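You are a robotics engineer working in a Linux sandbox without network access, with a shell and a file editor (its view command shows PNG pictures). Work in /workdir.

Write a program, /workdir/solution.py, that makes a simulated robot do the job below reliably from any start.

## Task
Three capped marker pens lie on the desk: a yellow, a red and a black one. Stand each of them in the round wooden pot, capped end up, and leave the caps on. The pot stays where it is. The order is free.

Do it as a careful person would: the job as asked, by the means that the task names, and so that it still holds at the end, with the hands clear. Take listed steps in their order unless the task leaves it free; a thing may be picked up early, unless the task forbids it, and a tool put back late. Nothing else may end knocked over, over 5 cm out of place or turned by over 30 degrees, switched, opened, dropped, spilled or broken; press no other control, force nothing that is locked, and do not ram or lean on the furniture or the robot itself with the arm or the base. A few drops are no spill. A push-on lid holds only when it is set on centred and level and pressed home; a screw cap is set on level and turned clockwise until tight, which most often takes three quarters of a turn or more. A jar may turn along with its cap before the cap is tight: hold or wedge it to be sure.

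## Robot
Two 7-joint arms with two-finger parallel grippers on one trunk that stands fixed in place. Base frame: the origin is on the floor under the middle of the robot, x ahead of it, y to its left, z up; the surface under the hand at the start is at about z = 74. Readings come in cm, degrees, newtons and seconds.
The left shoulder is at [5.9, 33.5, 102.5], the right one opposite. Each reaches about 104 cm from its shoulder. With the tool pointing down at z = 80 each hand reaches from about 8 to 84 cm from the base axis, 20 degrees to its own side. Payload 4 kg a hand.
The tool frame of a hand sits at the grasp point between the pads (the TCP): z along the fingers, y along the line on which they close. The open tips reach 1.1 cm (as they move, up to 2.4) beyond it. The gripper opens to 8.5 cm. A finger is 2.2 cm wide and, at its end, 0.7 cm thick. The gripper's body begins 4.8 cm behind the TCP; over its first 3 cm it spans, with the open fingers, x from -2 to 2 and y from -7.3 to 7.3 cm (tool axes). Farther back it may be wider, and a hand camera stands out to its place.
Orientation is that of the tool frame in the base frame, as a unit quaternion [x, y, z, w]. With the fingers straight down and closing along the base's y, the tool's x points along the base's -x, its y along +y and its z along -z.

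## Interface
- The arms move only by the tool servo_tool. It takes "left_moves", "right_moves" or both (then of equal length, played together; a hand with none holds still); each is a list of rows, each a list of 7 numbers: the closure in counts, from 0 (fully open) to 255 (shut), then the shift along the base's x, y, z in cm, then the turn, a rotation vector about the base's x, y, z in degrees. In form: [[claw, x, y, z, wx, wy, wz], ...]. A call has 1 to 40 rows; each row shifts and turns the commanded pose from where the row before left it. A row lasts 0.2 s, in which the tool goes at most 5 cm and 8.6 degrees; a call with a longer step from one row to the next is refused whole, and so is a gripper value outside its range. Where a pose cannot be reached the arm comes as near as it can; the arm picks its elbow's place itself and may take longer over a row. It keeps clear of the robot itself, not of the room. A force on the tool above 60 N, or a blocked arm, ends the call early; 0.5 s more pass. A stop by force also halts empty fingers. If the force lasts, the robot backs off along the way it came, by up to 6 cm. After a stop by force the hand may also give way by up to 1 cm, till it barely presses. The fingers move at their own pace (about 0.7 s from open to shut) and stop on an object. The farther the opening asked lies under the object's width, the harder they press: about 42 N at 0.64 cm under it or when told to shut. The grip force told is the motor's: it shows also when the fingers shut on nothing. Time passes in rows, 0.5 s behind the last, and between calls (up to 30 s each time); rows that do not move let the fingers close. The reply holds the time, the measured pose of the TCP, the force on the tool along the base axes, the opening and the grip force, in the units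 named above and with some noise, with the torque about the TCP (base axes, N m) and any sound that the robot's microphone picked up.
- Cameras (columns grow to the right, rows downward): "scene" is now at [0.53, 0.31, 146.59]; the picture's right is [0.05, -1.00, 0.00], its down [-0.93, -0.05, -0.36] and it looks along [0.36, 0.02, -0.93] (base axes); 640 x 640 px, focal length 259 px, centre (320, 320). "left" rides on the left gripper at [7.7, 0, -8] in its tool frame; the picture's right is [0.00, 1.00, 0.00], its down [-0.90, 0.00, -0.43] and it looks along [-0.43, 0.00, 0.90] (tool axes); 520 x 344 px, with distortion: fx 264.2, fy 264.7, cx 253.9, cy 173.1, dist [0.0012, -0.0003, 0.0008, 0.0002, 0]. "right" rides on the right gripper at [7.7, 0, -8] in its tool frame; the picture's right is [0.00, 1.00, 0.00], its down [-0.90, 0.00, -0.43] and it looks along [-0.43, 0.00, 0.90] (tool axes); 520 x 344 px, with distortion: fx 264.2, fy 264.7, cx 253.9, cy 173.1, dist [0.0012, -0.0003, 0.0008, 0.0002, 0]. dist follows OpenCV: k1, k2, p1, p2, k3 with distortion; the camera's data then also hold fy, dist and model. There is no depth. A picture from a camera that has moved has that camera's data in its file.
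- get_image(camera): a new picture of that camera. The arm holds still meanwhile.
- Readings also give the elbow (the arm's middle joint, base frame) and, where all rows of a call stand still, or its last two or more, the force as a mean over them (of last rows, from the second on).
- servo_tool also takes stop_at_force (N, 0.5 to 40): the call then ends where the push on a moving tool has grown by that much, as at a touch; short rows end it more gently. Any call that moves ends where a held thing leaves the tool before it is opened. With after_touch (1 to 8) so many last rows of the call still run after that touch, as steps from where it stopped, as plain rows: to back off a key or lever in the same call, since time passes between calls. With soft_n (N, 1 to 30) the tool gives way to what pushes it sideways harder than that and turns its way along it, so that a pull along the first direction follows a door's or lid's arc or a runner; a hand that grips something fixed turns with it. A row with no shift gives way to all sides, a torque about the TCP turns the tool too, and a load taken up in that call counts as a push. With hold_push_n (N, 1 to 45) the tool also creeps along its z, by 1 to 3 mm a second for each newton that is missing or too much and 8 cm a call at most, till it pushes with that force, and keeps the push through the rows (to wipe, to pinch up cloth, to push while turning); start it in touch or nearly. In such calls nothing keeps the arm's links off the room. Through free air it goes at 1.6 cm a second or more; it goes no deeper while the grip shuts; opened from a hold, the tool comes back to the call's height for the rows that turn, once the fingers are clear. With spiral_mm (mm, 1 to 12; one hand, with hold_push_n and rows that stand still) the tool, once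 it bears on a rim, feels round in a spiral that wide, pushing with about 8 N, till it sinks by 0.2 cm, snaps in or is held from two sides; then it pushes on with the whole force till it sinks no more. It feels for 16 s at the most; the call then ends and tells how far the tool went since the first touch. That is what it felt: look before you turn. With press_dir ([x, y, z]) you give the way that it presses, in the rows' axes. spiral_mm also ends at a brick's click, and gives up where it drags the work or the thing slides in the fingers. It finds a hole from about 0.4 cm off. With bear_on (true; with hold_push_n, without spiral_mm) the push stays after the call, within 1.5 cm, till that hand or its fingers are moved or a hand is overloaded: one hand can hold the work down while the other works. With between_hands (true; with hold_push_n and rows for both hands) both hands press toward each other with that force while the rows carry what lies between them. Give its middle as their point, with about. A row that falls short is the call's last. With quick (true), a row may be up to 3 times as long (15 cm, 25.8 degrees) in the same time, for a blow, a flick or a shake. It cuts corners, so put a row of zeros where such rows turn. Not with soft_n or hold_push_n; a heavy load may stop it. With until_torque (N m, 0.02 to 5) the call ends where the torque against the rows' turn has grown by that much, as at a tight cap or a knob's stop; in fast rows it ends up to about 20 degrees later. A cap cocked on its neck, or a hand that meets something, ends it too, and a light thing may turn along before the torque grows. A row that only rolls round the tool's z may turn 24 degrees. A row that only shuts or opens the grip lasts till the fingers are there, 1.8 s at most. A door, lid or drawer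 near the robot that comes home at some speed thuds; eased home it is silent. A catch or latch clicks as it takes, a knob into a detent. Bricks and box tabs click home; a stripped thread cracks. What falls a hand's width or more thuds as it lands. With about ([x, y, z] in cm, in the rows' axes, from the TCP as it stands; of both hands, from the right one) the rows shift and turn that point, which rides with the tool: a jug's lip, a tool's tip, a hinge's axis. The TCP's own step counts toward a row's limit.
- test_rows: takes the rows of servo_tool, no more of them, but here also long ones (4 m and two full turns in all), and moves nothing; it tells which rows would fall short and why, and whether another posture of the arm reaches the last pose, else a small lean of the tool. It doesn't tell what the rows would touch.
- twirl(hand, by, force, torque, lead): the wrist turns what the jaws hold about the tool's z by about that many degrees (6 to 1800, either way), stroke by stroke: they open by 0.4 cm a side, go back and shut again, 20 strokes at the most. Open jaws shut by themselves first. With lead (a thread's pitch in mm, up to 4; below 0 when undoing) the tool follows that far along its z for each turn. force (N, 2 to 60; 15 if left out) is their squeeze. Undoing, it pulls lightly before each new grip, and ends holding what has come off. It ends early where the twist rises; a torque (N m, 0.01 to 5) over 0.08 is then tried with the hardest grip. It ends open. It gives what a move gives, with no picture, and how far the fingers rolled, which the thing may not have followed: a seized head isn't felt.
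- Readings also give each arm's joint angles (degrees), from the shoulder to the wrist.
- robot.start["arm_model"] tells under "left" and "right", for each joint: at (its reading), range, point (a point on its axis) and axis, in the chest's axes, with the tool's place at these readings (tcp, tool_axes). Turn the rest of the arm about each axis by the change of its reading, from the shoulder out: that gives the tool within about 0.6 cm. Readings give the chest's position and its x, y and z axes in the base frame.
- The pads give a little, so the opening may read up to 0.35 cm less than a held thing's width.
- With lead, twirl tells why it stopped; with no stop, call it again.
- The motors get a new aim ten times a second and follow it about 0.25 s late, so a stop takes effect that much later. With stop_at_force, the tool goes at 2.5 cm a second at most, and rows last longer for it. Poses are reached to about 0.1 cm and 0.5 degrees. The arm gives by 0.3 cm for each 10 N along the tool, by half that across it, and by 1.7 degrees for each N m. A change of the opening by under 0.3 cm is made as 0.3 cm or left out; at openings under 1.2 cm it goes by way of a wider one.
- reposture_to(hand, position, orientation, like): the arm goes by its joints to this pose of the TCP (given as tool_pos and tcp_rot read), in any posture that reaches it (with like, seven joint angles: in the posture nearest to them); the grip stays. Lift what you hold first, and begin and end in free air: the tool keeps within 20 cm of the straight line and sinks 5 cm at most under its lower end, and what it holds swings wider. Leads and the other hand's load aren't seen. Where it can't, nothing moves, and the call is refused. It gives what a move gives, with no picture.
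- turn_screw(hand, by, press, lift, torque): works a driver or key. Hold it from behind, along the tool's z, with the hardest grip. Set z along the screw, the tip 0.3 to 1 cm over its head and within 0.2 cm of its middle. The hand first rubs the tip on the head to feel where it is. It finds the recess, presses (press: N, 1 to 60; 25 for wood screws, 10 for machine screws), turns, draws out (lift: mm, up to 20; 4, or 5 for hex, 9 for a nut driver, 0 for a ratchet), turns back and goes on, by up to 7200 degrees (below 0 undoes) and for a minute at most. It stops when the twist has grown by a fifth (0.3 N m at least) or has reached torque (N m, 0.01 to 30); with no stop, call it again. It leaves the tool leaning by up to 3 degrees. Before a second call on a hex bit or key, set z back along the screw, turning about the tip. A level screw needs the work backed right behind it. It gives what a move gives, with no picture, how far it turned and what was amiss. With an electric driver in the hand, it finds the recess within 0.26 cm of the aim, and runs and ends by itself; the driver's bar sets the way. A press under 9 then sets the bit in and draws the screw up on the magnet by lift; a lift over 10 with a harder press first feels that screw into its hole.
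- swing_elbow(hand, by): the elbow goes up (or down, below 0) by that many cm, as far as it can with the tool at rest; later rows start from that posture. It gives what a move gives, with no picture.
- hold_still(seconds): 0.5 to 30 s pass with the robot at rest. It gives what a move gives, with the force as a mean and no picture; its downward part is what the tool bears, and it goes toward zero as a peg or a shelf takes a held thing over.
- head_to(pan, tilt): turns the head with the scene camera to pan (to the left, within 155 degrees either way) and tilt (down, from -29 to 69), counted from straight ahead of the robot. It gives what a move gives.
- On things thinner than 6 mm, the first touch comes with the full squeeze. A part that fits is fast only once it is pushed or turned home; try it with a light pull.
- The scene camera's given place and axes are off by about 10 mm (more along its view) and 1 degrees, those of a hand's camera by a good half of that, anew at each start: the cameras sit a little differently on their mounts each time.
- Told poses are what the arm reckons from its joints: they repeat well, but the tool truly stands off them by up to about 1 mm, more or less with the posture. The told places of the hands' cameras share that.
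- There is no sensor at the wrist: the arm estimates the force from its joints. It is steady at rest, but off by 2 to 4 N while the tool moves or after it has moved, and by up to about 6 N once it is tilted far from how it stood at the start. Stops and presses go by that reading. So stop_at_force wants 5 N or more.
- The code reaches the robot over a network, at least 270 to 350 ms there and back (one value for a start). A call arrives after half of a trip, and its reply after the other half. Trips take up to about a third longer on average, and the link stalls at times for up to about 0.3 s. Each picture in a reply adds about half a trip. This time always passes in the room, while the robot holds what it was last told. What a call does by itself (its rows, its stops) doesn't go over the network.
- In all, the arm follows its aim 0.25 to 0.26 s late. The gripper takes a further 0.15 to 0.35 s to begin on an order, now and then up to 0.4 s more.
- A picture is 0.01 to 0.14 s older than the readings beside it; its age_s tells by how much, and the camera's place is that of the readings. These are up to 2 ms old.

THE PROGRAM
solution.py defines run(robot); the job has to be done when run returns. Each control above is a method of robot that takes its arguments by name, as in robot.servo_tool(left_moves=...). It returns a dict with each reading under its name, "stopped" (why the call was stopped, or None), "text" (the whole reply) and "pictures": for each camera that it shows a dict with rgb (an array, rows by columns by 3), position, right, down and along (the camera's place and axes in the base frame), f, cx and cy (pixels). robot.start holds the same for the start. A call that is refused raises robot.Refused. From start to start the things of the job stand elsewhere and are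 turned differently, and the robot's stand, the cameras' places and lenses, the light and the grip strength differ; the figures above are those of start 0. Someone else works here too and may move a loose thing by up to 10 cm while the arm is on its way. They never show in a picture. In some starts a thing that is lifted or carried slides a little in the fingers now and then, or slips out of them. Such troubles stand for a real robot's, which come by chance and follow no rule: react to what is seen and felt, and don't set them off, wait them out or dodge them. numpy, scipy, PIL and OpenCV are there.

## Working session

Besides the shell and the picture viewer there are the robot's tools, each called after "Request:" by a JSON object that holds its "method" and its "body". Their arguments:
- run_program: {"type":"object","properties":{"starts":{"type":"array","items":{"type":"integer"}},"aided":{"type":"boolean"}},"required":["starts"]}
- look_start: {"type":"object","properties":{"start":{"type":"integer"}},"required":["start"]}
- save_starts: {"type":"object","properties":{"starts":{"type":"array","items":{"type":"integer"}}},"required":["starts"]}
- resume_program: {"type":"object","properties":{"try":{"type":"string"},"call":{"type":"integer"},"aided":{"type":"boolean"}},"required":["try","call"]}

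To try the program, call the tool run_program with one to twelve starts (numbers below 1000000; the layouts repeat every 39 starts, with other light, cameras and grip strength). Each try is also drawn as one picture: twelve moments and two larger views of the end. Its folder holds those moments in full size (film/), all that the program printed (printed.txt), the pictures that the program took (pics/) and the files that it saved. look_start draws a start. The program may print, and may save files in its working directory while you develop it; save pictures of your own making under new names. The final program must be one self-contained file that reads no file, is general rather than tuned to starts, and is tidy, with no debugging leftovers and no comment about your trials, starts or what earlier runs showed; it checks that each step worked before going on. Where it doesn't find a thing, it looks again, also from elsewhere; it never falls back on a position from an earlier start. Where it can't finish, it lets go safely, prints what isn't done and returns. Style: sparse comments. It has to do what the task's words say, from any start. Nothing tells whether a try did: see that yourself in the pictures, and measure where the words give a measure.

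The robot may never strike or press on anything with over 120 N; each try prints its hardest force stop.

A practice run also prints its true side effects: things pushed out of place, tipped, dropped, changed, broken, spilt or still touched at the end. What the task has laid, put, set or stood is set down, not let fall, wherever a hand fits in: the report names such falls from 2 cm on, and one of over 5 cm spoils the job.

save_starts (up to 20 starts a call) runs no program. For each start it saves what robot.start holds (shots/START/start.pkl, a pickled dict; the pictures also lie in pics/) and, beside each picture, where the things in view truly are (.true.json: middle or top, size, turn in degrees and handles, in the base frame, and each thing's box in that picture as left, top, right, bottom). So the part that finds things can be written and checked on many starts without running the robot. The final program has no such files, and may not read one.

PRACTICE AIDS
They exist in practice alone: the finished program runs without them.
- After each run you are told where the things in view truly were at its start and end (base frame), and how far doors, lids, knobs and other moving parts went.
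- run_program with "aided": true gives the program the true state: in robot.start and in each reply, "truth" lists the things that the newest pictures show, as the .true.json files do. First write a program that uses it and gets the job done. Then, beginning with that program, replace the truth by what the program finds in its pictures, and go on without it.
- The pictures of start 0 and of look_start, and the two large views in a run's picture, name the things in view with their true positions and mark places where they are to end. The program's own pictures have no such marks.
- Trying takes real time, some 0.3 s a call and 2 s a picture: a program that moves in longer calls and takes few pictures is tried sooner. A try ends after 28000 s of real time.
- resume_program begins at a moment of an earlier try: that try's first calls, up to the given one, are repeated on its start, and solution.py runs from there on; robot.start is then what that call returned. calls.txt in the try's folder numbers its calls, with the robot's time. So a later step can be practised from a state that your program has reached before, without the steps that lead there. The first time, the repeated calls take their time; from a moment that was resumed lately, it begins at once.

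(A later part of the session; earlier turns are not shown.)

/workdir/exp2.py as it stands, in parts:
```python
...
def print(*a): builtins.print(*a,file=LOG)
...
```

Request:
{"method": "run_program", "body": {"starts": [0,1,2,3,4,5,6,7,8,9,11,12], "aided": true}}

```text
start 0: the program ran to its end; ended at 235 s after 128 calls; force stops 0; side effects: none; picture: runs/008_start0/film.png
truly, at the start (base frame, cm): marker pen middle [35.0, 15.9, 74.7], turned 0.0 degrees; pen pot top [36.0, -1.1, 75.2], turned 80.0 degrees; marker pen middle [35.8, -15.5, 74.7], turned -1.0 degrees; marker pen middle [25.9, -20.6, 74.7], turned 0.0 degrees; tablet power button middle [59.2, 23.7, 94.1], slid to -0.0 (shut 0.0, open 0.1); tablet computer middle [55.7, 12.7, 84.1], turned -89.0 degrees; computer mouse middle [42.4, -34.1, 76.5], turned -150.0 degrees; far screen middle [71.2, 31.7, 113.6], turned -74.0 degrees; near screen middle [71.7, -23.5, 113.6], turned -103.0 degrees; toy elephant middle [70.4, -18.4, 84.7], turned -70.0 degrees; marker cap middle [35.7, -21.4, 74.8], turned -1.0 degrees; mouse mat middle [38.4, -32.6, 74.1], turned -4.0 degrees; audio interface monitor knob middle [66.1, -21.0, 78.2], turned to 135.0 degrees (shut 0.0, open 270.0); audio interface phantom switch middle [65.6, -13.5, 78.0], turned to -0.0 degrees (shut 0.0, open 50.0); interface lead middle [60.8, -10.3, 74.5]; audio interface gain knob middle [66.1, -9.0, 78.2], turned to 0.0 degrees (shut 0.0, open 270.0)
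truly, at the end (base frame, cm): marker pen middle [34.3, -3.2, 81.2], turned -169.0 degrees; pen pot top [36.0, -1.1, 75.2], turned 80.0 degrees; marker pen middle [35.6, 1.6, 81.2], turned -142.0 degrees; marker pen middle [38.3, -2.4, 81.3], turned 171.0 degrees; headphones middle [39.1, 51.5, 78.6], turned -160.0 degrees; tablet power button middle [59.2, 23.7, 94.1], slid to -0.0 (shut 0.0, open 0.1); little desk lamp middle [59.8, 61.0, 101.7], turned 0.0 degrees; computer mouse middle [42.4, -34.1, 76.5], turned -150.0 degrees; mug middle [57.8, 43.2, 80.8], turned -55.0 degrees; far screen middle [71.2, 31.7, 113.6], turned -74.0 degrees; mouse mat middle [38.4, -32.6, 74.1], turned -4.0 degrees; near screen middle [71.7, -23.5, 113.6], turned -103.0 degrees; three-way outlet splitter middle [60.2, -51.9, 75.4], turned 8.0 degrees; marker cap middle [33.6, -4.8, 86.9], turned -169.0 degrees; tablet computer middle [55.7, 12.7, 84.1], turned -89.0 degrees; marker cap middle [39.6, -3.4, 87.0], turned 171.0 degrees
truly, parts that move: tablet power button slides from 0 (shut) to 1 (open) mm: -0 at the start, -0 to -0 on the way, -0 at the end; audio interface monitor knob turns from 0 (shut) to 270 (open) degrees: 135 at the start, 135 to 135 on the way, 135 at the end; audio interface phantom switch turns from 0 (shut) to 50 (open) degrees: -0 at the start, -0 to -0 on the way, -0 at the end; audio interface gain knob turns from 0 (shut) to 270 (open) degrees: 0 at the start, 0 to 0 on the way, 0 at the end

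start 1: the program ran to its end; ended at 216 s after 112 calls; force stops 0; side effects: none; picture: runs/008_start1/film.png
truly, at the start (base frame, cm): marker pen middle [40.0, 15.9, 74.7], turned 0.0 degrees; pen pot top [39.4, -1.5, 75.2], turned -179.0 degrees; marker pen middle [40.8, -15.5, 74.7], turned -1.0 degrees; marker pen middle [30.9, -20.6, 74.7], turned 0.0 degrees; tablet power button middle [64.2, 23.7, 94.1], slid to -0.0 (shut 0.0, open 0.1); near screen middle [76.7, -23.5, 113.6], turned -103.0 degrees; computer mouse middle [47.4, -34.1, 76.5], turned -150.0 degrees; tablet computer middle [60.7, 12.7, 84.1], turned -89.0 degrees; mouse mat middle [43.4, -32.6, 74.1], turned -4.0 degrees; toy elephant middle [75.4, -18.4, 84.7], turned -70.0 degrees; marker cap middle [40.0, 10.0, 74.8], turned 0.0 degrees; three-way outlet splitter middle [65.2, -51.9, 75.4], turned 8.0 degrees; burl pen pot middle [39.4, -1.5, 79.1], turned -179.0 degrees; audio interface monitor knob middle [71.1, -21.0, 78.2], turned to 135.0 degrees (shut 0.0, open 270.0); marker cap middle [40.7, -21.4, 74.8], turned -1.0 degrees; audio interface phantom switch middle [70.6, -13.5, 78.0], turned to -0.0 degrees (shut 0.0, open 50.0)
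truly, at the end (base frame, cm): marker pen middle [36.8, -1.2, 81.2], turned -165.0 degrees; pen pot top [39.4, -1.5, 75.2], turned -179.0 degrees; marker pen middle [38.9, 1.2, 81.3], turned -138.0 degrees; marker pen middle [41.1, -3.5, 81.2], turned -178.0 degrees; headphones middle [44.1, 51.5, 78.6], turned -160.0 degrees; tablet power button middle [64.2, 23.7, 94.1], slid to -0.0 (shut 0.0, open 0.1); computer mouse middle [47.4, -34.1, 76.5], turned -150.0 degrees; mouse mat middle [43.4, -32.6, 74.1], turned -4.0 degrees; little desk lamp middle [64.8, 61.0, 101.7], turned 0.0 degrees; mug middle [62.8, 43.2, 80.8], turned -55.0 degrees; far screen middle [76.2, 31.7, 113.6], turned -74.0 degrees; marker cap middle [42.0, -5.0, 86.9], turned -178.0 degrees; near screen middle [76.7, -23.5, 113.6], turned -103.0 degrees; three-way outlet splitter middle [65.2, -51.9, 75.4], turned 8.0 degrees; marker cap middle [38.3, 2.7, 86.9], turned -138.0 degrees
truly, parts that move: tablet power button slides from 0 (shut) to 1 (open) mm: -0 at the start, -0 to -0 on the way, -0 at the end; audio interface monitor knob turns from 0 (shut) to 270 (open) degrees: 135 at the start, 135 to 135 on the way, 135 at the end; audio interface phantom switch turns from 0 (shut) to 50 (open) degrees: -0 at the start, -0 to -0 on the way, -0 at the end; audio interface gain knob turns from 0 (shut) to 270 (open) degrees: 0 at the start, 0 to 0 on the way, 0 at the end

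start 2: the program ran to its end; ended at 208 s after 99 calls; force stops 0; side effects: none; picture: runs/008_start2/film.png
truly, at the start (base frame, cm): marker pen middle [45.0, 10.9, 74.7], turned 0.0 degrees; marker pen middle [45.8, -20.5, 74.7], turned -1.0 degrees; marker pen middle [35.9, -25.6, 74.7], turned 0.0 degrees; computer mouse middle [52.4, -39.1, 76.5], turned -150.0 degrees; mouse mat middle [48.4, -37.6, 74.1], turned -4.0 degrees; tablet power button middle [69.2, 18.7, 94.1], slid to -0.0 (shut 0.0, open 0.1); marker cap middle [35.9, -31.5, 74.8], turned 0.0 degrees; marker cap middle [45.7, -26.4, 74.8], turned -1.0 degrees; tablet computer middle [65.7, 7.7, 84.1], turned -89.0 degrees; marker cap middle [45.0, 5.0, 74.8], turned 0.0 degrees; burl pen pot middle [56.0, -18.6, 79.1], turned 174.0 degrees; three-way outlet splitter middle [70.2, -56.9, 75.4], turned 8.0 degrees; near screen middle [81.7, -28.5, 113.6], turned -103.0 degrees; audio interface monitor knob middle [76.1, -26.0, 78.2], turned to 135.0 degrees (shut 0.0, open 270.0); toy elephant middle [80.4, -23.4, 84.7], turned -70.0 degrees; far screen middle [81.2, 26.7, 113.6], turned -74.0 degrees
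truly, at the end (base frame, cm): marker pen middle [53.8, -17.0, 81.3], turned -167.0 degrees; marker pen middle [57.9, -16.6, 81.3], turned 176.0 degrees; marker pen middle [56.7, -21.2, 81.2], turned 152.0 degrees; headphones middle [49.1, 46.5, 78.6], turned -160.0 degrees; marker cap middle [56.7, -22.9, 86.9], turned 152.0 degrees; computer mouse middle [52.4, -39.1, 76.5], turned -150.0 degrees; mouse mat middle [48.4, -37.6, 74.1], turned -4.0 degrees; marker cap middle [52.6, -16.0, 86.9], turned -167.0 degrees; little desk lamp middle [69.8, 56.0, 101.7], turned 0.0 degrees; marker cap middle [59.1, -15.5, 86.9], turned 176.0 degrees; mug middle [67.8, 38.2, 80.8], turned -55.0 degrees; tablet power button middle [69.2, 18.7, 94.1], slid to -0.0 (shut 0.0, open 0.1); burl pen pot middle [56.0, -18.6, 79.1], turned 174.0 degrees
truly, parts that move: tablet power button slides from 0 (shut) to 1 (open) mm: -0 at the start, -0 to -0 on the way, -0 at the end; audio interface monitor knob turns from 0 (shut) to 270 (open) degrees: 135 at the start, 135 to 135 on the way, 135 at the end; audio interface gain knob turns from 0 (shut) to 270 (open) degrees: 0 at the start, 0 to 0 on the way, 0 at the end; audio interface phantom switch turns from 0 (shut) to 50 (open) degrees: -0 at the start, -0 to -0 on the way, -0 at the end

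start 3: the program ran to its end; ended at 202 s after 99 calls; force stops 0; side effects: none; picture: runs/008_start3/film.png
truly, at the start (base frame, cm): marker pen middle [45.0, 10.9, 74.7], turned 0.0 degrees; marker pen middle [45.8, -20.5, 74.7], turned -1.0 degrees; marker pen middle [35.9, -25.6, 74.7], turned 0.0 degrees; computer mouse middle [52.4, -39.1, 76.5], turned -150.0 degrees; mouse mat middle [48.4, -37.6, 74.1], turned -4.0 degrees; marker cap middle [45.0, 5.0, 74.8], turned 0.0 degrees; marker cap middle [45.7, -26.4, 74.8], turned -1.0 degrees; tablet computer middle [65.7, 7.7, 84.1], turned -89.0 degrees; burl pen pot middle [56.6, -20.8, 79.1], turned 95.0 degrees; marker cap middle [35.9, -31.5, 74.8], turned 0.0 degrees; near screen middle [81.7, -28.5, 113.6], turned -103.0 degrees; audio interface monitor knob middle [76.1, -26.0, 78.2], turned to 135.0 degrees (shut 0.0, open 270.0); toy elephant middle [80.4, -23.4, 84.7], turned -70.0 degrees; three-way outlet splitter middle [70.2, -56.9, 75.4], turned 8.0 degrees; interface lead middle [70.8, -15.3, 74.5]; far screen middle [81.2, 26.7, 113.6], turned -74.0 degrees
truly, at the end (base frame, cm): marker pen middle [54.4, -19.2, 81.2], turned -163.0 degrees; marker pen middle [58.5, -18.9, 81.2], turned -178.0 degrees; marker pen middle [57.0, -23.5, 81.2], turned 153.0 degrees; headphones middle [49.1, 46.5, 78.6], turned -160.0 degrees; marker cap middle [56.8, -25.1, 86.9], turned 153.0 degrees; marker cap middle [53.1, -18.3, 86.9], turned -163.0 degrees; computer mouse middle [52.4, -39.1, 76.5], turned -150.0 degrees; mouse mat middle [48.4, -37.6, 74.1], turned -4.0 degrees; little desk lamp middle [69.8, 56.0, 101.7], turned 0.0 degrees; marker cap middle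 [59.9, -17.9, 86.9], turned -178.0 degrees; mug middle [67.8, 38.2, 80.8], turned -55.0 degrees; burl pen pot middle [56.6, -20.8, 79.1], turned 95.0 degrees
truly, parts that move: audio interface monitor knob turns from 0 (shut) to 270 (open) degrees: 135 at the start, 135 to 135 on the way, 135 at the end; audio interface phantom switch turns from 0 (shut) to 50 (open) degrees: -0 at the start, -0 to -0 on the way, -0 at the end; audio interface gain knob turns from 0 (shut) to 270 (open) degrees: 0 at the start, 0 to 0 on the way, 0 at the end

start 4: the program ran to its end; ended at 148 s after 77 calls; force stops 0; side effects: none; picture: runs/008_start4/film.png
truly, at the start (base frame, cm): marker pen middle [40.0, 20.9, 74.7], turned 0.0 degrees; marker pen middle [40.8, -10.5, 74.7], turned -1.0 degrees; marker pen middle [30.9, -15.6, 74.7], turned 0.0 degrees; tablet computer middle [60.7, 17.7, 84.1], turned -89.0 degrees; marker cap middle [40.0, 15.0, 74.8], turned 0.0 degrees; computer mouse middle [47.4, -29.1, 76.5], turned -150.0 degrees; near screen middle [76.7, -18.5, 113.6], turned -103.0 degrees; burl pen pot middle [51.3, -7.7, 79.1], turned 90.0 degrees; mouse mat middle [43.4, -27.6, 74.1], turned -4.0 degrees; marker cap middle [40.7, -16.4, 74.8], turned -1.0 degrees; audio interface gain knob middle [71.1, -4.0, 78.2], turned to 0.0 degrees (shut 0.0, open 270.0); interface lead middle [65.8, -5.3, 74.5]; far screen middle [76.2, 36.7, 113.6], turned -74.0 degrees; marker cap middle [30.9, -21.5, 74.8], turned 0.0 degrees; toy elephant middle [75.4, -13.4, 84.7], turned -70.0 degrees; audio interface phantom switch middle [70.6, -8.5, 78.0], turned to -0.0 degrees (shut 0.0, open 50.0)
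truly, at the end (base frame, cm): marker pen middle [52.5, -10.2, 81.3], turned 168.0 degrees; marker pen middle [52.5, -5.4, 81.2], turned -163.0 degrees; marker pen middle [30.9, -15.6, 74.7], turned 0.0 degrees; headphones middle [44.1, 56.5, 78.6], turned -160.0 degrees; computer mouse middle [47.4, -29.1, 76.5], turned -150.0 degrees; mouse mat middle [43.4, -27.6, 74.1], turned -4.0 degrees; mug middle [62.8, 48.2, 80.8], turned -55.0 degrees; far screen middle [76.2, 36.7, 113.6], turned -74.0 degrees; little desk lamp middle [64.8, 66.0, 101.7], turned 0.0 degrees; marker cap middle [53.0, -11.7, 87.0], turned 168.0 degrees; marker cap middle [30.9, -21.5, 74.8], turned 0.0 degrees; tablet computer middle [60.7, 17.7, 84.1], turned -89.0 degrees; three-way outlet splitter middle [65.2, -46.9, 75.4], turned 8.0 degrees
truly, parts that move: audio interface gain knob turns from 0 (shut) to 270 (open) degrees: 0 at the start, 0 to 0 on the way, 0 at the end; audio interface phantom switch turns from 0 (shut) to 50 (open) degrees: -0 at the start, -0 to -0 on the way, -0 at the end; audio interface monitor knob turns from 0 (shut) to 270 (open) degrees: 135 at the start, 135 to 135 on the way, 135 at the end

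start 5: the program crashed; ended at 202 s after 117 calls; force stops 0; side effects: desk marker/cap is still touched; picture: runs/008_start5/film.png
truly, at the start (base frame, cm): marker pen middle [45.0, 15.9, 74.7], turned 0.0 degrees; marker pen middle [45.8, -15.5, 74.7], turned -1.0 degrees; marker pen middle [35.9, -20.6, 74.7], turned 0.0 degrees; tablet computer middle [65.7, 12.7, 84.1], turned -89.0 degrees; marker cap middle [45.0, 10.0, 74.8], turned 0.0 degrees; burl pen pot middle [51.2, 0.0, 79.1], turned -3.0 degrees; computer mouse middle [52.4, -34.1, 76.5], turned -150.0 degrees; mouse mat middle [48.4, -32.6, 74.1], turned -4.0 degrees; marker cap middle [45.7, -21.4, 74.8], turned -1.0 degrees; marker cap middle [35.9, -26.5, 74.8], turned 0.0 degrees; near screen middle [81.7, -23.5, 113.6], turned -103.0 degrees; audio interface monitor knob middle [76.1, -21.0, 78.2], turned to 135.0 degrees (shut 0.0, open 270.0); toy elephant middle [80.4, -18.4, 84.7], turned -70.0 degrees; audio interface phantom switch middle [75.6, -13.5, 78.0], turned to -0.0 degrees (shut 0.0, open 50.0); interface lead middle [70.8, -10.3, 74.5]; audio interface gain knob middle [76.1, -9.0, 78.2], turned to 0.0 degrees (shut 0.0, open 270.0)
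truly, at the end (base frame, cm): marker pen middle [43.5, 20.2, 78.2], turned -13.0 degrees; marker pen middle [51.5, 2.7, 81.3], turned -159.0 degrees; marker cap middle [42.0, 14.4, 78.3], turned -13.0 degrees; marker cap middle [51.8, 4.2, 87.0], turned -159.0 degrees; burl pen pot middle [51.2, 0.0, 79.1], turned -2.0 degrees; tablet computer middle [65.7, 12.7, 84.1], turned -89.0 degrees; headphones middle [49.1, 51.5, 78.6], turned -160.0 degrees; interface lead middle [70.8, -10.3, 74.5]; mug middle [67.8, 43.2, 80.8], turned -55.0 degrees; little desk lamp middle [69.8, 61.0, 101.7], turned 0.0 degrees; audio interface phantom switch middle [75.6, -13.5, 78.0], turned to -0.0 degrees (shut 0.0, open 50.0); far screen middle [81.2, 31.7, 113.6], turned -74.0 degrees
truly, parts that move: audio interface monitor knob turns from 0 (shut) to 270 (open) degrees: 135 at the start, 135 to 135 on the way, 135 at the end; audio interface phantom switch turns from 0 (shut) to 50 (open) degrees: -0 at the start, -0 to -0 on the way, -0 at the end; audio interface gain knob turns from 0 (shut) to 270 (open) degrees: 0 at the start, 0 to 0 on the way, 0 at the end; far screen power button slides from 0 (shut) to 2 (open) mm: -0 at the start, -0 to -0 on the way, -0 at the end
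Traceback (most recent call last):
  File "solution.py", line 723, in run
    arm.travel(pos+s.waiting(),rot); inhand(arm,'beside')
    ~~~~~~~~~~^^^^^^^^^^^^^^^^^^^^^
  File "solution.py", line 608, in travel
    raise Trouble(f"the {self.side} arm cannot get there: {refusal}")
<run_path>.Trouble: the right arm cannot get there: it found no way there; nothing moved

start 6: the program ran to its end; ended at 218 s after 119 calls; force stops 0; side effects: none; picture: runs/008_start6/film.png
truly, at the start (base frame, cm): marker pen middle [40.0, 15.9, 74.7], turned 0.0 degrees; pen pot top [39.9, -1.3, 75.2], turned -177.0 degrees; marker pen middle [40.8, -15.5, 74.7], turned -1.0 degrees; marker pen middle [30.9, -20.6, 74.7], turned 0.0 degrees; computer mouse middle [47.4, -34.1, 76.5], turned -150.0 degrees; tablet power button middle [64.2, 23.7, 94.1], slid to -0.0 (shut 0.0, open 0.1); mouse mat middle [43.4, -32.6, 74.1], turned -4.0 degrees; near screen middle [76.7, -23.5, 113.6], turned -103.0 degrees; tablet computer middle [60.7, 12.7, 84.1], turned -89.0 degrees; toy elephant middle [75.4, -18.4, 84.7], turned -70.0 degrees; audio interface monitor knob middle [71.1, -21.0, 78.2], turned to 135.0 degrees (shut 0.0, open 270.0); marker cap middle [40.7, -21.4, 74.8], turned -1.0 degrees; burl pen pot middle [39.9, -1.3, 79.1], turned -177.0 degrees; marker cap middle [40.0, 10.0, 74.8], turned 0.0 degrees; three-way outlet splitter middle [65.2, -51.9, 75.4], turned 8.0 degrees; audio interface phantom switch middle [70.6, -13.5, 78.0], turned to -0.0 degrees (shut 0.0, open 50.0)
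truly, at the end (base frame, cm): marker pen middle [37.2, -1.0, 81.3], turned -166.0 degrees; pen pot top [39.9, -1.3, 75.2], turned -177.0 degrees; marker pen middle [40.6, 1.3, 81.3], turned -155.0 degrees; marker pen middle [41.7, -3.3, 81.2], turned -178.0 degrees; headphones middle [44.1, 51.5, 78.6], turned -160.0 degrees; tablet power button middle [64.2, 23.7, 94.1], slid to -0.0 (shut 0.0, open 0.1); computer mouse middle [47.4, -34.1, 76.5], turned -150.0 degrees; mouse mat middle [43.4, -32.6, 74.1], turned -4.0 degrees; little desk lamp middle [64.8, 61.0, 101.7], turned 0.0 degrees; mug middle [62.8, 43.2, 80.8], turned -55.0 degrees; far screen middle [76.2, 31.7, 113.6], turned -74.0 degrees; near screen middle [76.7, -23.5, 113.6], turned -103.0 degrees; marker cap middle [42.6, -4.7, 86.9], turned -178.0 degrees; three-way outlet splitter middle [65.2, -51.9, 75.4], turned 8.0 degrees
truly, parts that move: tablet power button slides from 0 (shut) to 1 (open) mm: -0 at the start, -0 to -0 on the way, -0 at the end; audio interface monitor knob turns from 0 (shut) to 270 (open) degrees: 135 at the start, 135 to 135 on the way, 135 at the end; audio interface phantom switch turns from 0 (shut) to 50 (open) degrees: -0 at the start, -0 to -0 on the way, -0 at the end; audio interface gain knob turns from 0 (shut) to 270 (open) degrees: 0 at the start, 0 to 0 on the way, 0 at the end

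start 7: the program ran to its end; ended at 211 s after 118 calls; force stops 0; side effects: none; picture: runs/008_start7/film.png
truly, at the start (base frame, cm): marker pen middle [40.0, 15.9, 74.7], turned 0.0 degrees; pen pot top [45.1, -0.7, 75.2], turned 1.0 degrees; marker pen middle [40.8, -15.5, 74.7], turned -1.0 degrees; marker pen middle [30.9, -20.6, 74.7], turned 0.0 degrees; tablet power button middle [64.2, 23.7, 94.1], slid to -0.0 (shut 0.0, open 0.1); computer mouse middle [47.4, -34.1, 76.5], turned -150.0 degrees; tablet computer middle [60.7, 12.7, 84.1], turned -89.0 degrees; marker cap middle [40.7, -21.4, 74.8], turned -1.0 degrees; mouse mat middle [43.4, -32.6, 74.1], turned -4.0 degrees; burl pen pot middle [45.1, -0.7, 79.1], turned 1.0 degrees; marker cap middle [40.0, 10.0, 74.8], turned 0.0 degrees; marker cap middle [30.9, -26.5, 74.8], turned 0.0 degrees; near screen middle [76.7, -23.5, 113.6], turned -103.0 degrees; toy elephant middle [75.4, -18.4, 84.7], turned -70.0 degrees; audio interface monitor knob middle [71.1, -21.0, 78.2], turned to 135.0 degrees (shut 0.0, open 270.0); audio interface phantom switch middle [70.6, -13.5, 78.0], turned to -0.0 degrees (shut 0.0, open 50.0)
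truly, at the end (base frame, cm): marker pen middle [42.6, 0.5, 81.3], turned -163.0 degrees; pen pot top [45.1, -0.7, 75.2], turned 1.0 degrees; marker pen middle [45.6, 1.9, 81.2], turned -151.0 degrees; marker pen middle [46.9, -2.7, 81.2], turned -177.0 degrees; headphones middle [44.1, 51.5, 78.6], turned -160.0 degrees; tablet power button middle [64.2, 23.7, 94.1], slid to -0.0 (shut 0.0, open 0.1); computer mouse middle [47.4, -34.1, 76.5], turned -150.0 degrees; mouse mat middle [43.4, -32.6, 74.1], turned -4.0 degrees; little desk lamp middle [64.8, 61.0, 101.7], turned 0.0 degrees; mug middle [62.8, 43.2, 80.8], turned -55.0 degrees; far screen middle [76.2, 31.7, 113.6], turned -74.0 degrees; near screen middle [76.7, -23.5, 113.6], turned -103.0 degrees; three-way outlet splitter middle [65.2, -51.9, 75.4], turned 8.0 degrees; marker cap middle [47.7, -4.2, 86.9], turned -177.0 degrees; marker cap middle [45.9, 3.6, 86.9], turned -151.0 degrees
truly, parts that move: tablet power button slides from 0 (shut) to 1 (open) mm: -0 at the start, -0 to -0 on the way, -0 at the end; audio interface monitor knob turns from 0 (shut) to 270 (open) degrees: 135 at the start, 135 to 135 on the way, 135 at the end; audio interface phantom switch turns from 0 (shut) to 50 (open) degrees: -0 at the start, -0 to -0 on the way, -0 at the end; audio interface gain knob turns from 0 (shut) to 270 (open) degrees: 0 at the start, 0 to 0 on the way, 0 at the end

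start 8: the program ran to its end; ended at 146 s after 78 calls; force stops 0; side effects: none; picture: runs/008_start8/film.png
truly, at the start (base frame, cm): marker pen middle [40.0, 20.9, 74.7], turned 0.0 degrees; marker pen middle [40.8, -10.5, 74.7], turned -1.0 degrees; marker pen middle [30.9, -15.6, 74.7], turned 0.0 degrees; tablet computer middle [60.7, 17.7, 84.1], turned -89.0 degrees; computer mouse middle [47.4, -29.1, 76.5], turned -150.0 degrees; mouse mat middle [43.4, -27.6, 74.1], turned -4.0 degrees; burl pen pot middle [52.5, -8.9, 79.1], turned 155.0 degrees; marker cap middle [40.7, -16.4, 74.8], turned -1.0 degrees; marker cap middle [40.0, 15.0, 74.8], turned 0.0 degrees; marker cap middle [30.9, -21.5, 74.8], turned 0.0 degrees; audio interface monitor knob middle [71.1, -16.0, 78.2], turned to 135.0 degrees (shut 0.0, open 270.0); toy elephant middle [75.4, -13.4, 84.7], turned -70.0 degrees; near screen middle [76.7, -18.5, 113.6], turned -103.0 degrees; audio interface gain knob middle [71.1, -4.0, 78.2], turned to 0.0 degrees (shut 0.0, open 270.0); interface lead middle [65.8, -5.3, 74.5]; audio interface phantom switch middle [70.6, -8.5, 78.0], turned to -0.0 degrees (shut 0.0, open 50.0)
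truly, at the end (base frame, cm): marker pen middle [53.9, -11.3, 81.3], turned 167.0 degrees; marker pen middle [53.5, -6.3, 81.3], turned -170.0 degrees; marker pen middle [30.9, -15.6, 74.7], turned 0.0 degrees; headphones middle [44.1, 56.5, 78.6], turned -160.0 degrees; computer mouse middle [47.4, -29.1, 76.5], turned -150.0 degrees; mouse mat middle [43.4, -27.6, 74.1], turned -4.0 degrees; mug middle [62.8, 48.2, 80.8], turned -55.0 degrees; far screen middle [76.2, 36.7, 113.6], turned -74.0 degrees; little desk lamp middle [64.8, 66.0, 101.7], turned 0.0 degrees; marker cap middle [54.4, -12.7, 87.0], turned 167.0 degrees; marker cap middle [30.9, -21.5, 74.8], turned 0.0 degrees; tablet computer middle [60.7, 17.7, 84.1], turned -89.0 degrees; three-way outlet splitter middle [65.2, -46.9, 75.4], turned 8.0 degrees
truly, parts that move: audio interface monitor knob turns from 0 (shut) to 270 (open) degrees: 135 at the start, 135 to 135 on the way, 135 at the end; audio interface gain knob turns from 0 (shut) to 270 (open) degrees: 0 at the start, 0 to 0 on the way, 0 at the end; audio interface phantom switch turns from 0 (shut) to 50 (open) degrees: -0 at the start, -0 to -0 on the way, -0 at the end

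start 9: the program ran to its end; ended at 183 s after 101 calls; force stops 0; side effects: none; picture: runs/008_start9/film.png
truly, at the start (base frame, cm): marker pen middle [45.0, 10.9, 74.7], turned 0.0 degrees; marker pen middle [45.8, -20.5, 74.7], turned -1.0 degrees; marker pen middle [35.9, -25.6, 74.7], turned 0.0 degrees; tablet computer middle [65.7, 7.7, 84.1], turned -89.0 degrees; burl pen pot middle [53.0, 0.0, 79.1], turned 0.0 degrees; marker cap middle [45.0, 5.0, 74.8], turned 0.0 degrees; marker cap middle [45.7, -26.4, 74.8], turned -1.0 degrees; computer mouse middle [52.4, -39.1, 76.5], turned -150.0 degrees; headphones middle [49.1, 46.5, 78.6], turned -160.0 degrees; marker cap middle [35.9, -31.5, 74.8], turned 0.0 degrees; mouse mat middle [48.4, -37.6, 74.1], turned -4.0 degrees; far screen middle [81.2, 26.7, 113.6], turned -74.0 degrees; mug middle [67.8, 38.2, 80.8], turned -55.0 degrees; near screen middle [81.7, -28.5, 113.6], turned -103.0 degrees; toy elephant middle [80.4, -23.4, 84.7], turned -70.0 degrees; audio interface monitor knob middle [76.1, -26.0, 78.2], turned to 135.0 degrees (shut 0.0, open 270.0)
truly, at the end (base frame, cm): marker pen middle [50.5, 18.2, 74.7], turned -17.0 degrees; marker pen middle [53.5, 2.6, 81.2], turned -148.0 degrees; marker pen middle [54.4, -2.3, 81.3], turned 168.0 degrees; headphones middle [49.1, 46.5, 78.6], turned -160.0 degrees; computer mouse middle [52.4, -39.1, 76.5], turned -150.0 degrees; mouse mat middle [48.4, -37.6, 74.1], turned -4.0 degrees; little desk lamp middle [69.8, 56.0, 101.7], turned 0.0 degrees; mug middle [67.8, 38.2, 80.8], turned -55.0 degrees
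truly, parts that move: audio interface monitor knob turns from 0 (shut) to 270 (open) degrees: 135 at the start, 135 to 135 on the way, 135 at the end; audio interface gain knob turns from 0 (shut) to 270 (open) degrees: 0 at the start, 0 to 0 on the way, 0 at the end; audio interface phantom switch turns from 0 (shut) to 50 (open) degrees: -0 at the start, -0 to -0 on the way, -0 at the end; tablet power button slides from 0 (shut) to 1 (open) mm: -0 at the start, -0 to -0 on the way, -0 at the end

start 11: the program ran to its end; ended at 217 s after 121 calls; force stops 0; side effects: none; picture: runs/008_start11/film.png
truly, at the start (base frame, cm): marker pen middle [40.0, 10.9, 74.7], turned 0.0 degrees; pen pot top [34.6, -5.8, 75.2], turned -99.0 degrees; marker pen middle [40.8, -20.5, 74.7], turned -1.0 degrees; marker pen middle [30.9, -25.6, 74.7], turned 0.0 degrees; tablet power button middle [64.2, 18.7, 94.1], slid to -0.0 (shut 0.0, open 0.1); tablet computer middle [60.7, 7.7, 84.1], turned -89.0 degrees; computer mouse middle [47.4, -39.1, 76.5], turned -150.0 degrees; marker cap middle [40.0, 5.0, 74.8], turned 0.0 degrees; marker cap middle [40.7, -26.4, 74.8], turned -1.0 degrees; mouse mat middle [43.4, -37.6, 74.1], turned -4.0 degrees; burl pen pot middle [34.6, -5.8, 79.1], turned -99.0 degrees; marker cap middle [30.9, -31.5, 74.8], turned 0.0 degrees; near screen middle [76.7, -28.5, 113.6], turned -103.0 degrees; far screen middle [76.2, 26.7, 113.6], turned -74.0 degrees; toy elephant middle [75.4, -23.4, 84.7], turned -70.0 degrees; audio interface monitor knob middle [71.1, -26.0, 78.2], turned to 135.0 degrees (shut 0.0, open 270.0)
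truly, at the end (base frame, cm): marker pen middle [35.5, -3.3, 81.3], turned -166.0 degrees; pen pot top [34.6, -5.8, 75.2], turned -99.0 degrees; marker pen middle [32.9, -4.8, 81.0], turned -162.0 degrees; headphones middle [44.1, 46.5, 78.6], turned -160.0 degrees; little desk lamp middle [64.8, 56.0, 101.7], turned 0.0 degrees; computer mouse middle [47.4, -39.1, 76.5], turned -150.0 degrees; mouse mat middle [43.4, -37.6, 74.1], turned -4.0 degrees; mug middle [62.8, 38.2, 80.8], turned -55.0 degrees; tablet power button middle [64.2, 18.7, 94.1], slid to -0.0 (shut 0.0, open 0.1); near screen middle [76.7, -28.5, 113.6], turned -103.0 degrees; far screen middle [76.2, 26.7, 113.6], turned -74.0 degrees; marker cap middle [30.5, -6.6, 87.0], turned -152.0 degrees
truly, parts that move: tablet power button slides from 0 (shut) to 1 (open) mm: -0 at the start, -0 to -0 on the way, -0 at the end; audio interface monitor knob turns from 0 (shut) to 270 (open) degrees: 135 at the start, 135 to 135 on the way, 135 at the end; audio interface gain knob turns from 0 (shut) to 270 (open) degrees: 0 at the start, 0 to 0 on the way, 0 at the end; audio interface phantom switch turns from 0 (shut) to 50 (open) degrees: -0 at the start, -0 to -0 on the way, -0 at the end

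start 12: the program crashed; ended at 35 s after 23 calls; force stops 0; side effects: desk marker/cap is still touched; picture: runs/008_start12/film.png
truly, at the start (base frame, cm): marker pen middle [35.0, 20.9, 74.7], turned 0.0 degrees; pen pot top [43.0, 10.0, 75.2], turned 0.0 degrees; marker pen middle [35.8, -10.5, 74.7], turned -1.0 degrees; marker pen middle [25.9, -15.6, 74.7], turned 0.0 degrees; tablet power button middle [59.2, 28.7, 94.1], slid to -0.0 (shut 0.0, open 0.1); toy elephant middle [70.4, -13.4, 84.7], turned -70.0 degrees; audio interface monitor knob middle [66.1, -16.0, 78.2], turned to 135.0 degrees (shut 0.0, open 270.0); computer mouse middle [42.4, -29.1, 76.5], turned -150.0 degrees; tablet computer middle [55.7, 17.7, 84.1], turned -89.0 degrees; near screen middle [71.7, -18.5, 113.6], turned -103.0 degrees; far screen middle [71.2, 36.7, 113.6], turned -74.0 degrees; mouse mat middle [38.4, -27.6, 74.1], turned -4.0 degrees; audio interface phantom switch middle [65.6, -8.5, 78.0], turned to -0.0 degrees (shut 0.0, open 50.0); marker cap middle [35.7, -16.4, 74.8], turned -1.0 degrees; interface lead middle [60.8, -5.3, 74.5]; audio interface gain knob middle [66.1, -4.0, 78.2], turned to 0.0 degrees (shut 0.0, open 270.0)
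truly, at the end (base frame, cm): marker pen middle [35.0, 20.9, 74.7], turned 0.0 degrees; pen pot top [43.0, 10.0, 75.2], turned 0.0 degrees; marker pen middle [35.9, -10.5, 78.3], turned -2.0 degrees; marker pen middle [25.9, -15.6, 74.7], turned 0.0 degrees; marker cap middle [35.7, -16.4, 78.3], turned -2.0 degrees; marker cap middle [25.9, -21.5, 74.8], turned 0.0 degrees; mouse mat middle [38.4, -27.6, 74.1], turned -4.0 degrees; computer mouse middle [42.4, -29.1, 76.5], turned -150.0 degrees; burl pen pot middle [43.0, 10.0, 79.1], turned 0.0 degrees; interface lead middle [60.8, -5.3, 74.5]; tablet power button middle [59.2, 28.7, 94.1], slid to -0.0 (shut 0.0, open 0.1); audio interface monitor knob middle [66.1, -16.0, 78.2], turned to 135.0 degrees (shut 0.0, open 270.0); marker cap middle [35.0, 15.0, 74.8], turned 0.0 degrees; headphones middle [39.1, 56.5, 78.6], turned -160.0 degrees; audio interface gain knob middle [66.1, -4.0, 78.2], turned to 0.0 degrees (shut 0.0, open 270.0); far screen middle [71.2, 36.7, 113.6], turned -74.0 degrees
truly, parts that move: tablet power button slides from 0 (shut) to 1 (open) mm: -0 at the start, -0 to -0 on the way, -0 at the end; audio interface monitor knob turns from 0 (shut) to 270 (open) degrees: 135 at the start, 135 to 135 on the way, 135 at the end; audio interface phantom switch turns from 0 (shut) to 50 (open) degrees: -0 at the start, -0 to -0 on the way, -0 at the end; audio interface gain knob turns from 0 (shut) to 270 (open) degrees: 0 at the start, 0 to 0 on the way, 0 at the end
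Traceback (most recent call last):
  File "solution.py", line 723, in run
    arm.travel(pos+s.waiting(),rot); inhand(arm,'beside')
    ~~~~~~~~~~^^^^^^^^^^^^^^^^^^^^^
  File "solution.py", line 608, in travel
    raise Trouble(f"the {self.side} arm cannot get there: {refusal}")
<run_path>.Trouble: the right arm cannot get there: it found no way there; nothing moved
```

```bash
cd /workdir; for s in 0 1 2 3 4 5 6 7 8 9 11 12; do echo "== $s"; grep -E "TROUBLE|POT MOVED|PEN MOVED|!|^take|^shift" runs/008_start$s/log.txt | grep -v "released\|force on the tool changed" | cut -c1-170 | head -14; python3 - <<E
import re
for l in open('runs/008_start$s/log.txt'):
    m=re.search(r'in hand (\w+) tail \[(.*?)\] axis \[(.*?)\]',l)
    if m and (max(abs(float(x)) for x in m[2].split())>0.33): print(l.rstrip())
E
done
```

```text
== 0
take red right 62 1.5 9.2
shift black right 7 True [10.  6.  0.] -45.0 65.2
take black right 55 0.0 91.9
shift yellow right 7 False [2. 6. 0.] -60.0 153.8
take yellow right 55 0.6 177.6
== 1
take red right 55 0.0 9.9
take black right 48 1.6 71.2
shift yellow right 7 False [4. 6. 0.] -75.0 131.4
take yellow right 48 1.0 156.5
== 2
take red right 55 0.0 10.4
take black right 55 0.0 78.5
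take yellow right 48 0.6 138.8
== 3
take red right 55 0.0 9.8
take black right 55 0.0 75.9
take yellow right 48 0.7 134.7
== 4
take red right 55 0.1 9.7
take yellow right 55 0.2 68.6
take black left 68 5.2 127.1
TROUBLE the left arm cannot get there: no clear way 137.6 [array([ 38.05, -41.99, 109.01]), array([ 38.  ,  42.02, 108.99])]
take black left 68 5.2 137.6
TROUBLE the left arm cannot get there: no clear way 137.6 [array([ 38.05, -41.99, 109.01]), array([ 38.  ,  42.02, 108.99])]
take black left 68 5.2 137.6
TROUBLE the left arm cannot get there: no clear way 137.6 [array([ 38.05, -41.99, 109.01]), array([ 38.  ,  42.02, 108.99])]
take black left 68 5.2 137.6
TROUBLE the left arm cannot get there: no clear way 137.6 [array([ 38.05, -41.99, 109.01]), array([ 38.  ,  42.02, 108.99])]
take black left 68 5.2 137.6
TROUBLE the left arm cannot get there: no clear way 137.6 [array([ 38.05, -41.99, 109.01]), array([ 38.  ,  42.02, 108.99])]
take black left 68 5.2 137.6
TROUBLE the left arm cannot get there: no clear way 137.6 [array([ 38.05, -41.99, 109.01]), array([ 38.  ,  42.02, 108.99])]
== 5
take red right 55 0.0 9.7
take black right 55 0.3 59.4
shift yellow right 7 False [-2.  8.  0.] -90.0 119.8
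take yellow right 48 1.2 145.1
   ! reposture_to stopped (right hand): the held thing left the tool; the commanded pose is now the measured one [] 167.2
TROUBLE the yellow pen slipped out of the fingers 167.2 [array([44.72, 15.31, 87.24]), array([ 38.03,  41.98, 109.04])]
  PEN MOVED look yellow 5.7 [44.93 26.03 74.6 ] [-0.23 -0.97  0.02] 176.9
take yellow right 48 1.4 176.9
TROUBLE the right arm cannot get there: it found no way there; nothing moved 197.6 [array([41.92, 13.83, 80.19]), array([ 38.04,  41.98, 109.03])]
== 6
take red right 55 0.0 9.9
take black right 48 1.6 61.8
shift yellow right 7 False [0. 6. 0.] -120.0 121.4
take yellow right 48 1.0 146.8
== 7
take red right 55 0.0 9.9
take black right 48 1.6 59.4
shift yellow right 7 False [0. 6. 0.] -105.0 118.0
take yellow right 48 0.9 142.9
== 8
take red right 55 0.1 10.2
take yellow right 55 0.2 69.2
take black left 68 5.1 126.6
TROUBLE the left arm cannot get there: no clear way 136.8 [array([ 37.99, -41.97, 109.04]), array([ 38.04,  41.98, 109.01])]
take black left 68 5.1 136.8
TROUBLE the left arm cannot get there: no clear way 136.8 [array([ 37.99, -41.97, 109.04]), array([ 38.04,  41.98, 109.01])]
take black left 68 5.1 136.8
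TROUBLE the left arm cannot get there: no clear way 136.8 [array([ 37.99, -41.97, 109.04]), array([ 38.04,  41.98, 109.01])]
take black left 68 5.1 136.8
TROUBLE the left arm cannot get there: no clear way 136.8 [array([ 37.99, -41.97, 109.04]), array([ 38.04,  41.98, 109.01])]
take black left 68 5.1 136.8
TROUBLE the left arm cannot get there: no clear way 136.8 [array([ 37.99, -41.97, 109.04]), array([ 38.04,  41.98, 109.01])]
take black left 68 5.1 136.8
TROUBLE the left arm cannot get there: no clear way 136.8 [array([ 37.99, -41.97, 109.04]), array([ 38.04,  41.98, 109.01])]
== 9
take red right 55 0.0 9.1
take black right 55 0.0 59.9
shift yellow right 7 False [ 0. 10.  0.] -105.0 121.5
take yellow right 55 1.0 148.1
   ! reposture_to stopped (right hand): the held thing left the tool; the commanded pose is now the measured one [] 169.8
TROUBLE the yellow pen slipped out of the fingers 169.8 [array([44.05, 14.3 , 81.36]), array([ 38.05,  42.01, 108.98])]
== 11
take red right 55 0.0 9.6
TROUBLE the red pen slipped out of the fingers 25.6 [array([ 40.7 , -26.94,  78.19]), array([ 37.98,  42.04, 109.  ])]
take red right 55 0.0 32.4
take black right 55 1.4 80.2
shift yellow right 7 False [2. 4. 0.] -75.0 136.5
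take yellow right 55 1.4 159.8
  PEN MOVED down red 1.0 [34.84 -6.54 75.48] [-0.32  0.28  0.9 ] 201.3
== 12
take red right 62 1.5 8.8
TROUBLE the right arm cannot get there: it found no way there; nothing moved 31.9 [array([ 35.69, -16.85,  80.35]), array([ 38.  ,  42.01, 108.98])]
```

```bash
cd /workdir; for s in 5 9; do echo "== $s"; tail -n 11 runs/008_start$s/log.txt | cut -c1-200; done; echo == 11; cut -c1-220 runs/008_start11/log.txt | grep -v "in hand"; grep -h "grip 1\|touch" runs/008_*/log.txt | cut -c1-70 | sort | awk 'NR%6==0'; sed -n '12,24p' runs/008_start11/calls.txt | cut -c1-200
```

```text
== 5
  grip 1.48 41.9 [-0.03  0.    0.05] [-0.5  5.4  1.2]
  in hand lifted tail [ 0.03 -0.03 -0.01] axis [-0.  0.  0.] gap 1.48 41.9 162.2
  stand Stand(toward=np.float64(75.0), side=np.float64(175.0), out=1.1, cost=np.float64(0.7368680030151893))
   ! reposture_to stopped (right hand): the held thing left the tool; the commanded pose is now the measured one [] 167.2
TROUBLE the yellow pen slipped out of the fingers 167.2 [array([44.72, 15.31, 87.24]), array([ 38.03,  41.98, 109.04])]
  PEN MOVED look yellow 5.7 [44.93 26.03 74.6 ] [-0.23 -0.97  0.02] 176.9
take yellow right 48 1.4 176.9
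  grip 1.48 41.6 [-0.11 -0.02  0.03] [-0.4  5.6  0.2]
  in hand lifted tail [-0.1   0.    0.11] axis [ 0.01 -0.01 -0.01] gap 1.48 41.9 197.6
  stand Stand(toward=np.float64(75.0), side=np.float64(175.0), out=1.1, cost=np.float64(0.5190826384551505))
TROUBLE the right arm cannot get there: it found no way there; nothing moved 197.6 [array([41.92, 13.83, 80.19]), array([ 38.04,  41.98, 109.03])]
== 9
  in hand down tail [0.02 0.09 0.01] axis [-0.   -0.01  0.  ] gap 1.59 34.8 115.0
  PEN MOVED released black 2.1 [53.78 -0.76 75.43] [ 0.1  -0.25  0.96] 119.6
  result [('black', array([ 0.8, -0.8,  1.4]), np.float64(16.0), np.float64(-68.0)), ('red', array([-0. ,  0.9,  1.4]), np.float64(17.0), np.float64(74.0))]
shift yellow right 7 False [ 0. 10.  0.] -105.0 121.5
  grip 1.4 34.5 [-0.03  0.04  0.05] [-1.6 -1.2 -2. ]
take yellow right 55 1.0 148.1
  grip 1.59 34.9 [ 0.   -0.04  0.03] [-3.8  1.7 -1.8]
  in hand lifted tail [ 0.03  0.04 -0.  ] axis [-0.  0.  0.] gap 1.59 34.6 165.8
  stand Stand(toward=np.float64(75.0), side=np.float64(175.0), out=1.1, cost=np.float64(0.749718843184592))
   ! reposture_to stopped (right hand): the held thing left the tool; the commanded pose is now the measured one [] 169.8
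TROUBLE the yellow pen slipped out of the fingers 169.8 [array([44.05, 14.3 , 81.36]), array([ 38.05,  42.01, 108.98])]
== 11
take red right 55 0.0 9.6
  grip 1.5 33.3 [ 0.03 -0.07 -0.02] [ 1.4 -1.7  4.9]
TROUBLE the red pen slipped out of the fingers 25.6 [array([ 40.7 , -26.94,  78.19]), array([ 37.98,  42.04, 109.  ])]
take red right 55 0.0 32.4
  grip 1.53 32.5 [0.04 0.05 0.06] [-1.  -2.3  4. ]
  stand Stand(toward=np.float64(120.0), side=np.float64(120.0), out=1.1, cost=np.float64(0.0))
   ! servo_tool stopped in row 15 (right hand): the force on the tool changed by as much as was asked; the commanded pose now lies on the row's line, as far along as the tool got [] 73.4
  touch False True [ 0.02 -0.04 -0.01] [-0.6 -3.4  4.9]
  PEN MOVED released red 2.6 [34.95 -6.15 75.46] [-0.29  0.3   0.91] 78.2
  result [('red', array([ 0.3, -0.3,  1.5]), np.float64(25.0), np.float64(133.0))]
take black right 55 1.4 80.2
  grip 1.6 32.8 [-0.08 -0.02  0.03] [ 0.  -0.2  3.1]
  stand Stand(toward=np.float64(120.0), side=np.float64(200.0), out=1.1, cost=np.float64(0.6885872421658319))
   ! servo_tool stopped in row 13 (right hand): the force on the tool changed by as much as was asked; the commanded pose now lies on the row's line, as far along as the tool got [] 130.0
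  touch False True [-0.04  0.02 -0.01] [ 0.2 -2.7  4.7]
  PEN MOVED released black 1.9 [33.45 -6.09 75.4 ] [-0.25 -0.03  0.97] 134.5
  result [('black', array([-1.1, -0.3,  1.4]), np.float64(15.0), np.float64(-172.0)), ('red', array([ 0.6, -0.2,  1.5]), np.float64(25.0), np.float64(135.0))]
shift yellow right 7 False [2. 4. 0.] -75.0 136.5
  grip 1.39 33.2 [-0.07  0.01 -0.02] [ 0.7 -0.8  4.7]
take yellow right 55 1.4 159.8
  grip 1.6 32.7 [-0.04 -0.02 -0.07] [-0.6 -0.9  3.9]
  stand Stand(toward=np.float64(105.0), side=np.float64(65.0), out=1.1, cost=np.float64(1.3735663389110089))
   ! servo_tool stopped in row 13 (right hand): the force on the tool changed by as much as was asked; the commanded pose now lies on the row's line, as far along as the tool got [] 201.3
  touch False True [-0.04 -0.01 -0.04] [ 1.6 -2.1  4.8]
  PEN MOVED down red 1.0 [34.84 -6.54 75.48] [-0.32  0.28  0.9 ] 201.3
  PEN MOVED released yellow 1.7 [34.88 -4.84 75.43] [0.1  0.25 0.96] 206.1
  result [('black', array([-1.2, -0.4,  1.4]), np.float64(14.0), np.float64(-172.0)), ('red', array([ 0.2, -0.7,  1.5]), np.float64(25.0), np.float64(138.0)), ('yellow', array([0.3, 1. , 1.4]), np.float64(16.0), np.float
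  grip 1.4 41.6 [0.02 0.01 0.  ] [0.9 2.2 1.5]
  grip 1.48 32.9 [-0.    0.01  0.03] [-0.5  0.7 -1. ]
  grip 1.48 42.0 [-0.03 -0.04  0.09] [0.6 0.  1.3]
  grip 1.53 32.5 [0.04 0.05 0.06] [-1.  -2.3  4. ]
  grip 1.6 33.0 [-0.04  0.01  0.02] [ 0.  -0.2 -2.6]
  grip 1.6 40.5 [-0.05 -0.01  0.07] [-0.6 -1.2  1.4]
  grip 1.61 41.8 [0.01 0.04 0.02] [ 0.1 -1.3  0.3]
  touch False True [ 0.02 -0.02  0.05] [-2.4 -0.6  3. ]
  touch False True [ 0.07 -0.03 -0.03] [ 1.3 -2.1  1.7]
  touch False True [-0.02  0.02  0.04] [ 2.7 -2.6 -0.5]
  touch False True [-0.05 -0.05  0.04] [ 0.2 -2.1  0. ]
12 24.4 s get_image
13 25.6 s servo_tool
14 27.3 s servo_tool
15 28.7 s servo_tool
16 32.4 s reposture_to
17 32.8 s get_image
18 37.8 s reposture_to
19 38.2 s get_image
20 38.7 s get_image
21 41.3 s servo_tool
22 43.1 s servo_tool
23 44.8 s servo_tool
24 45.2 s get_image
```

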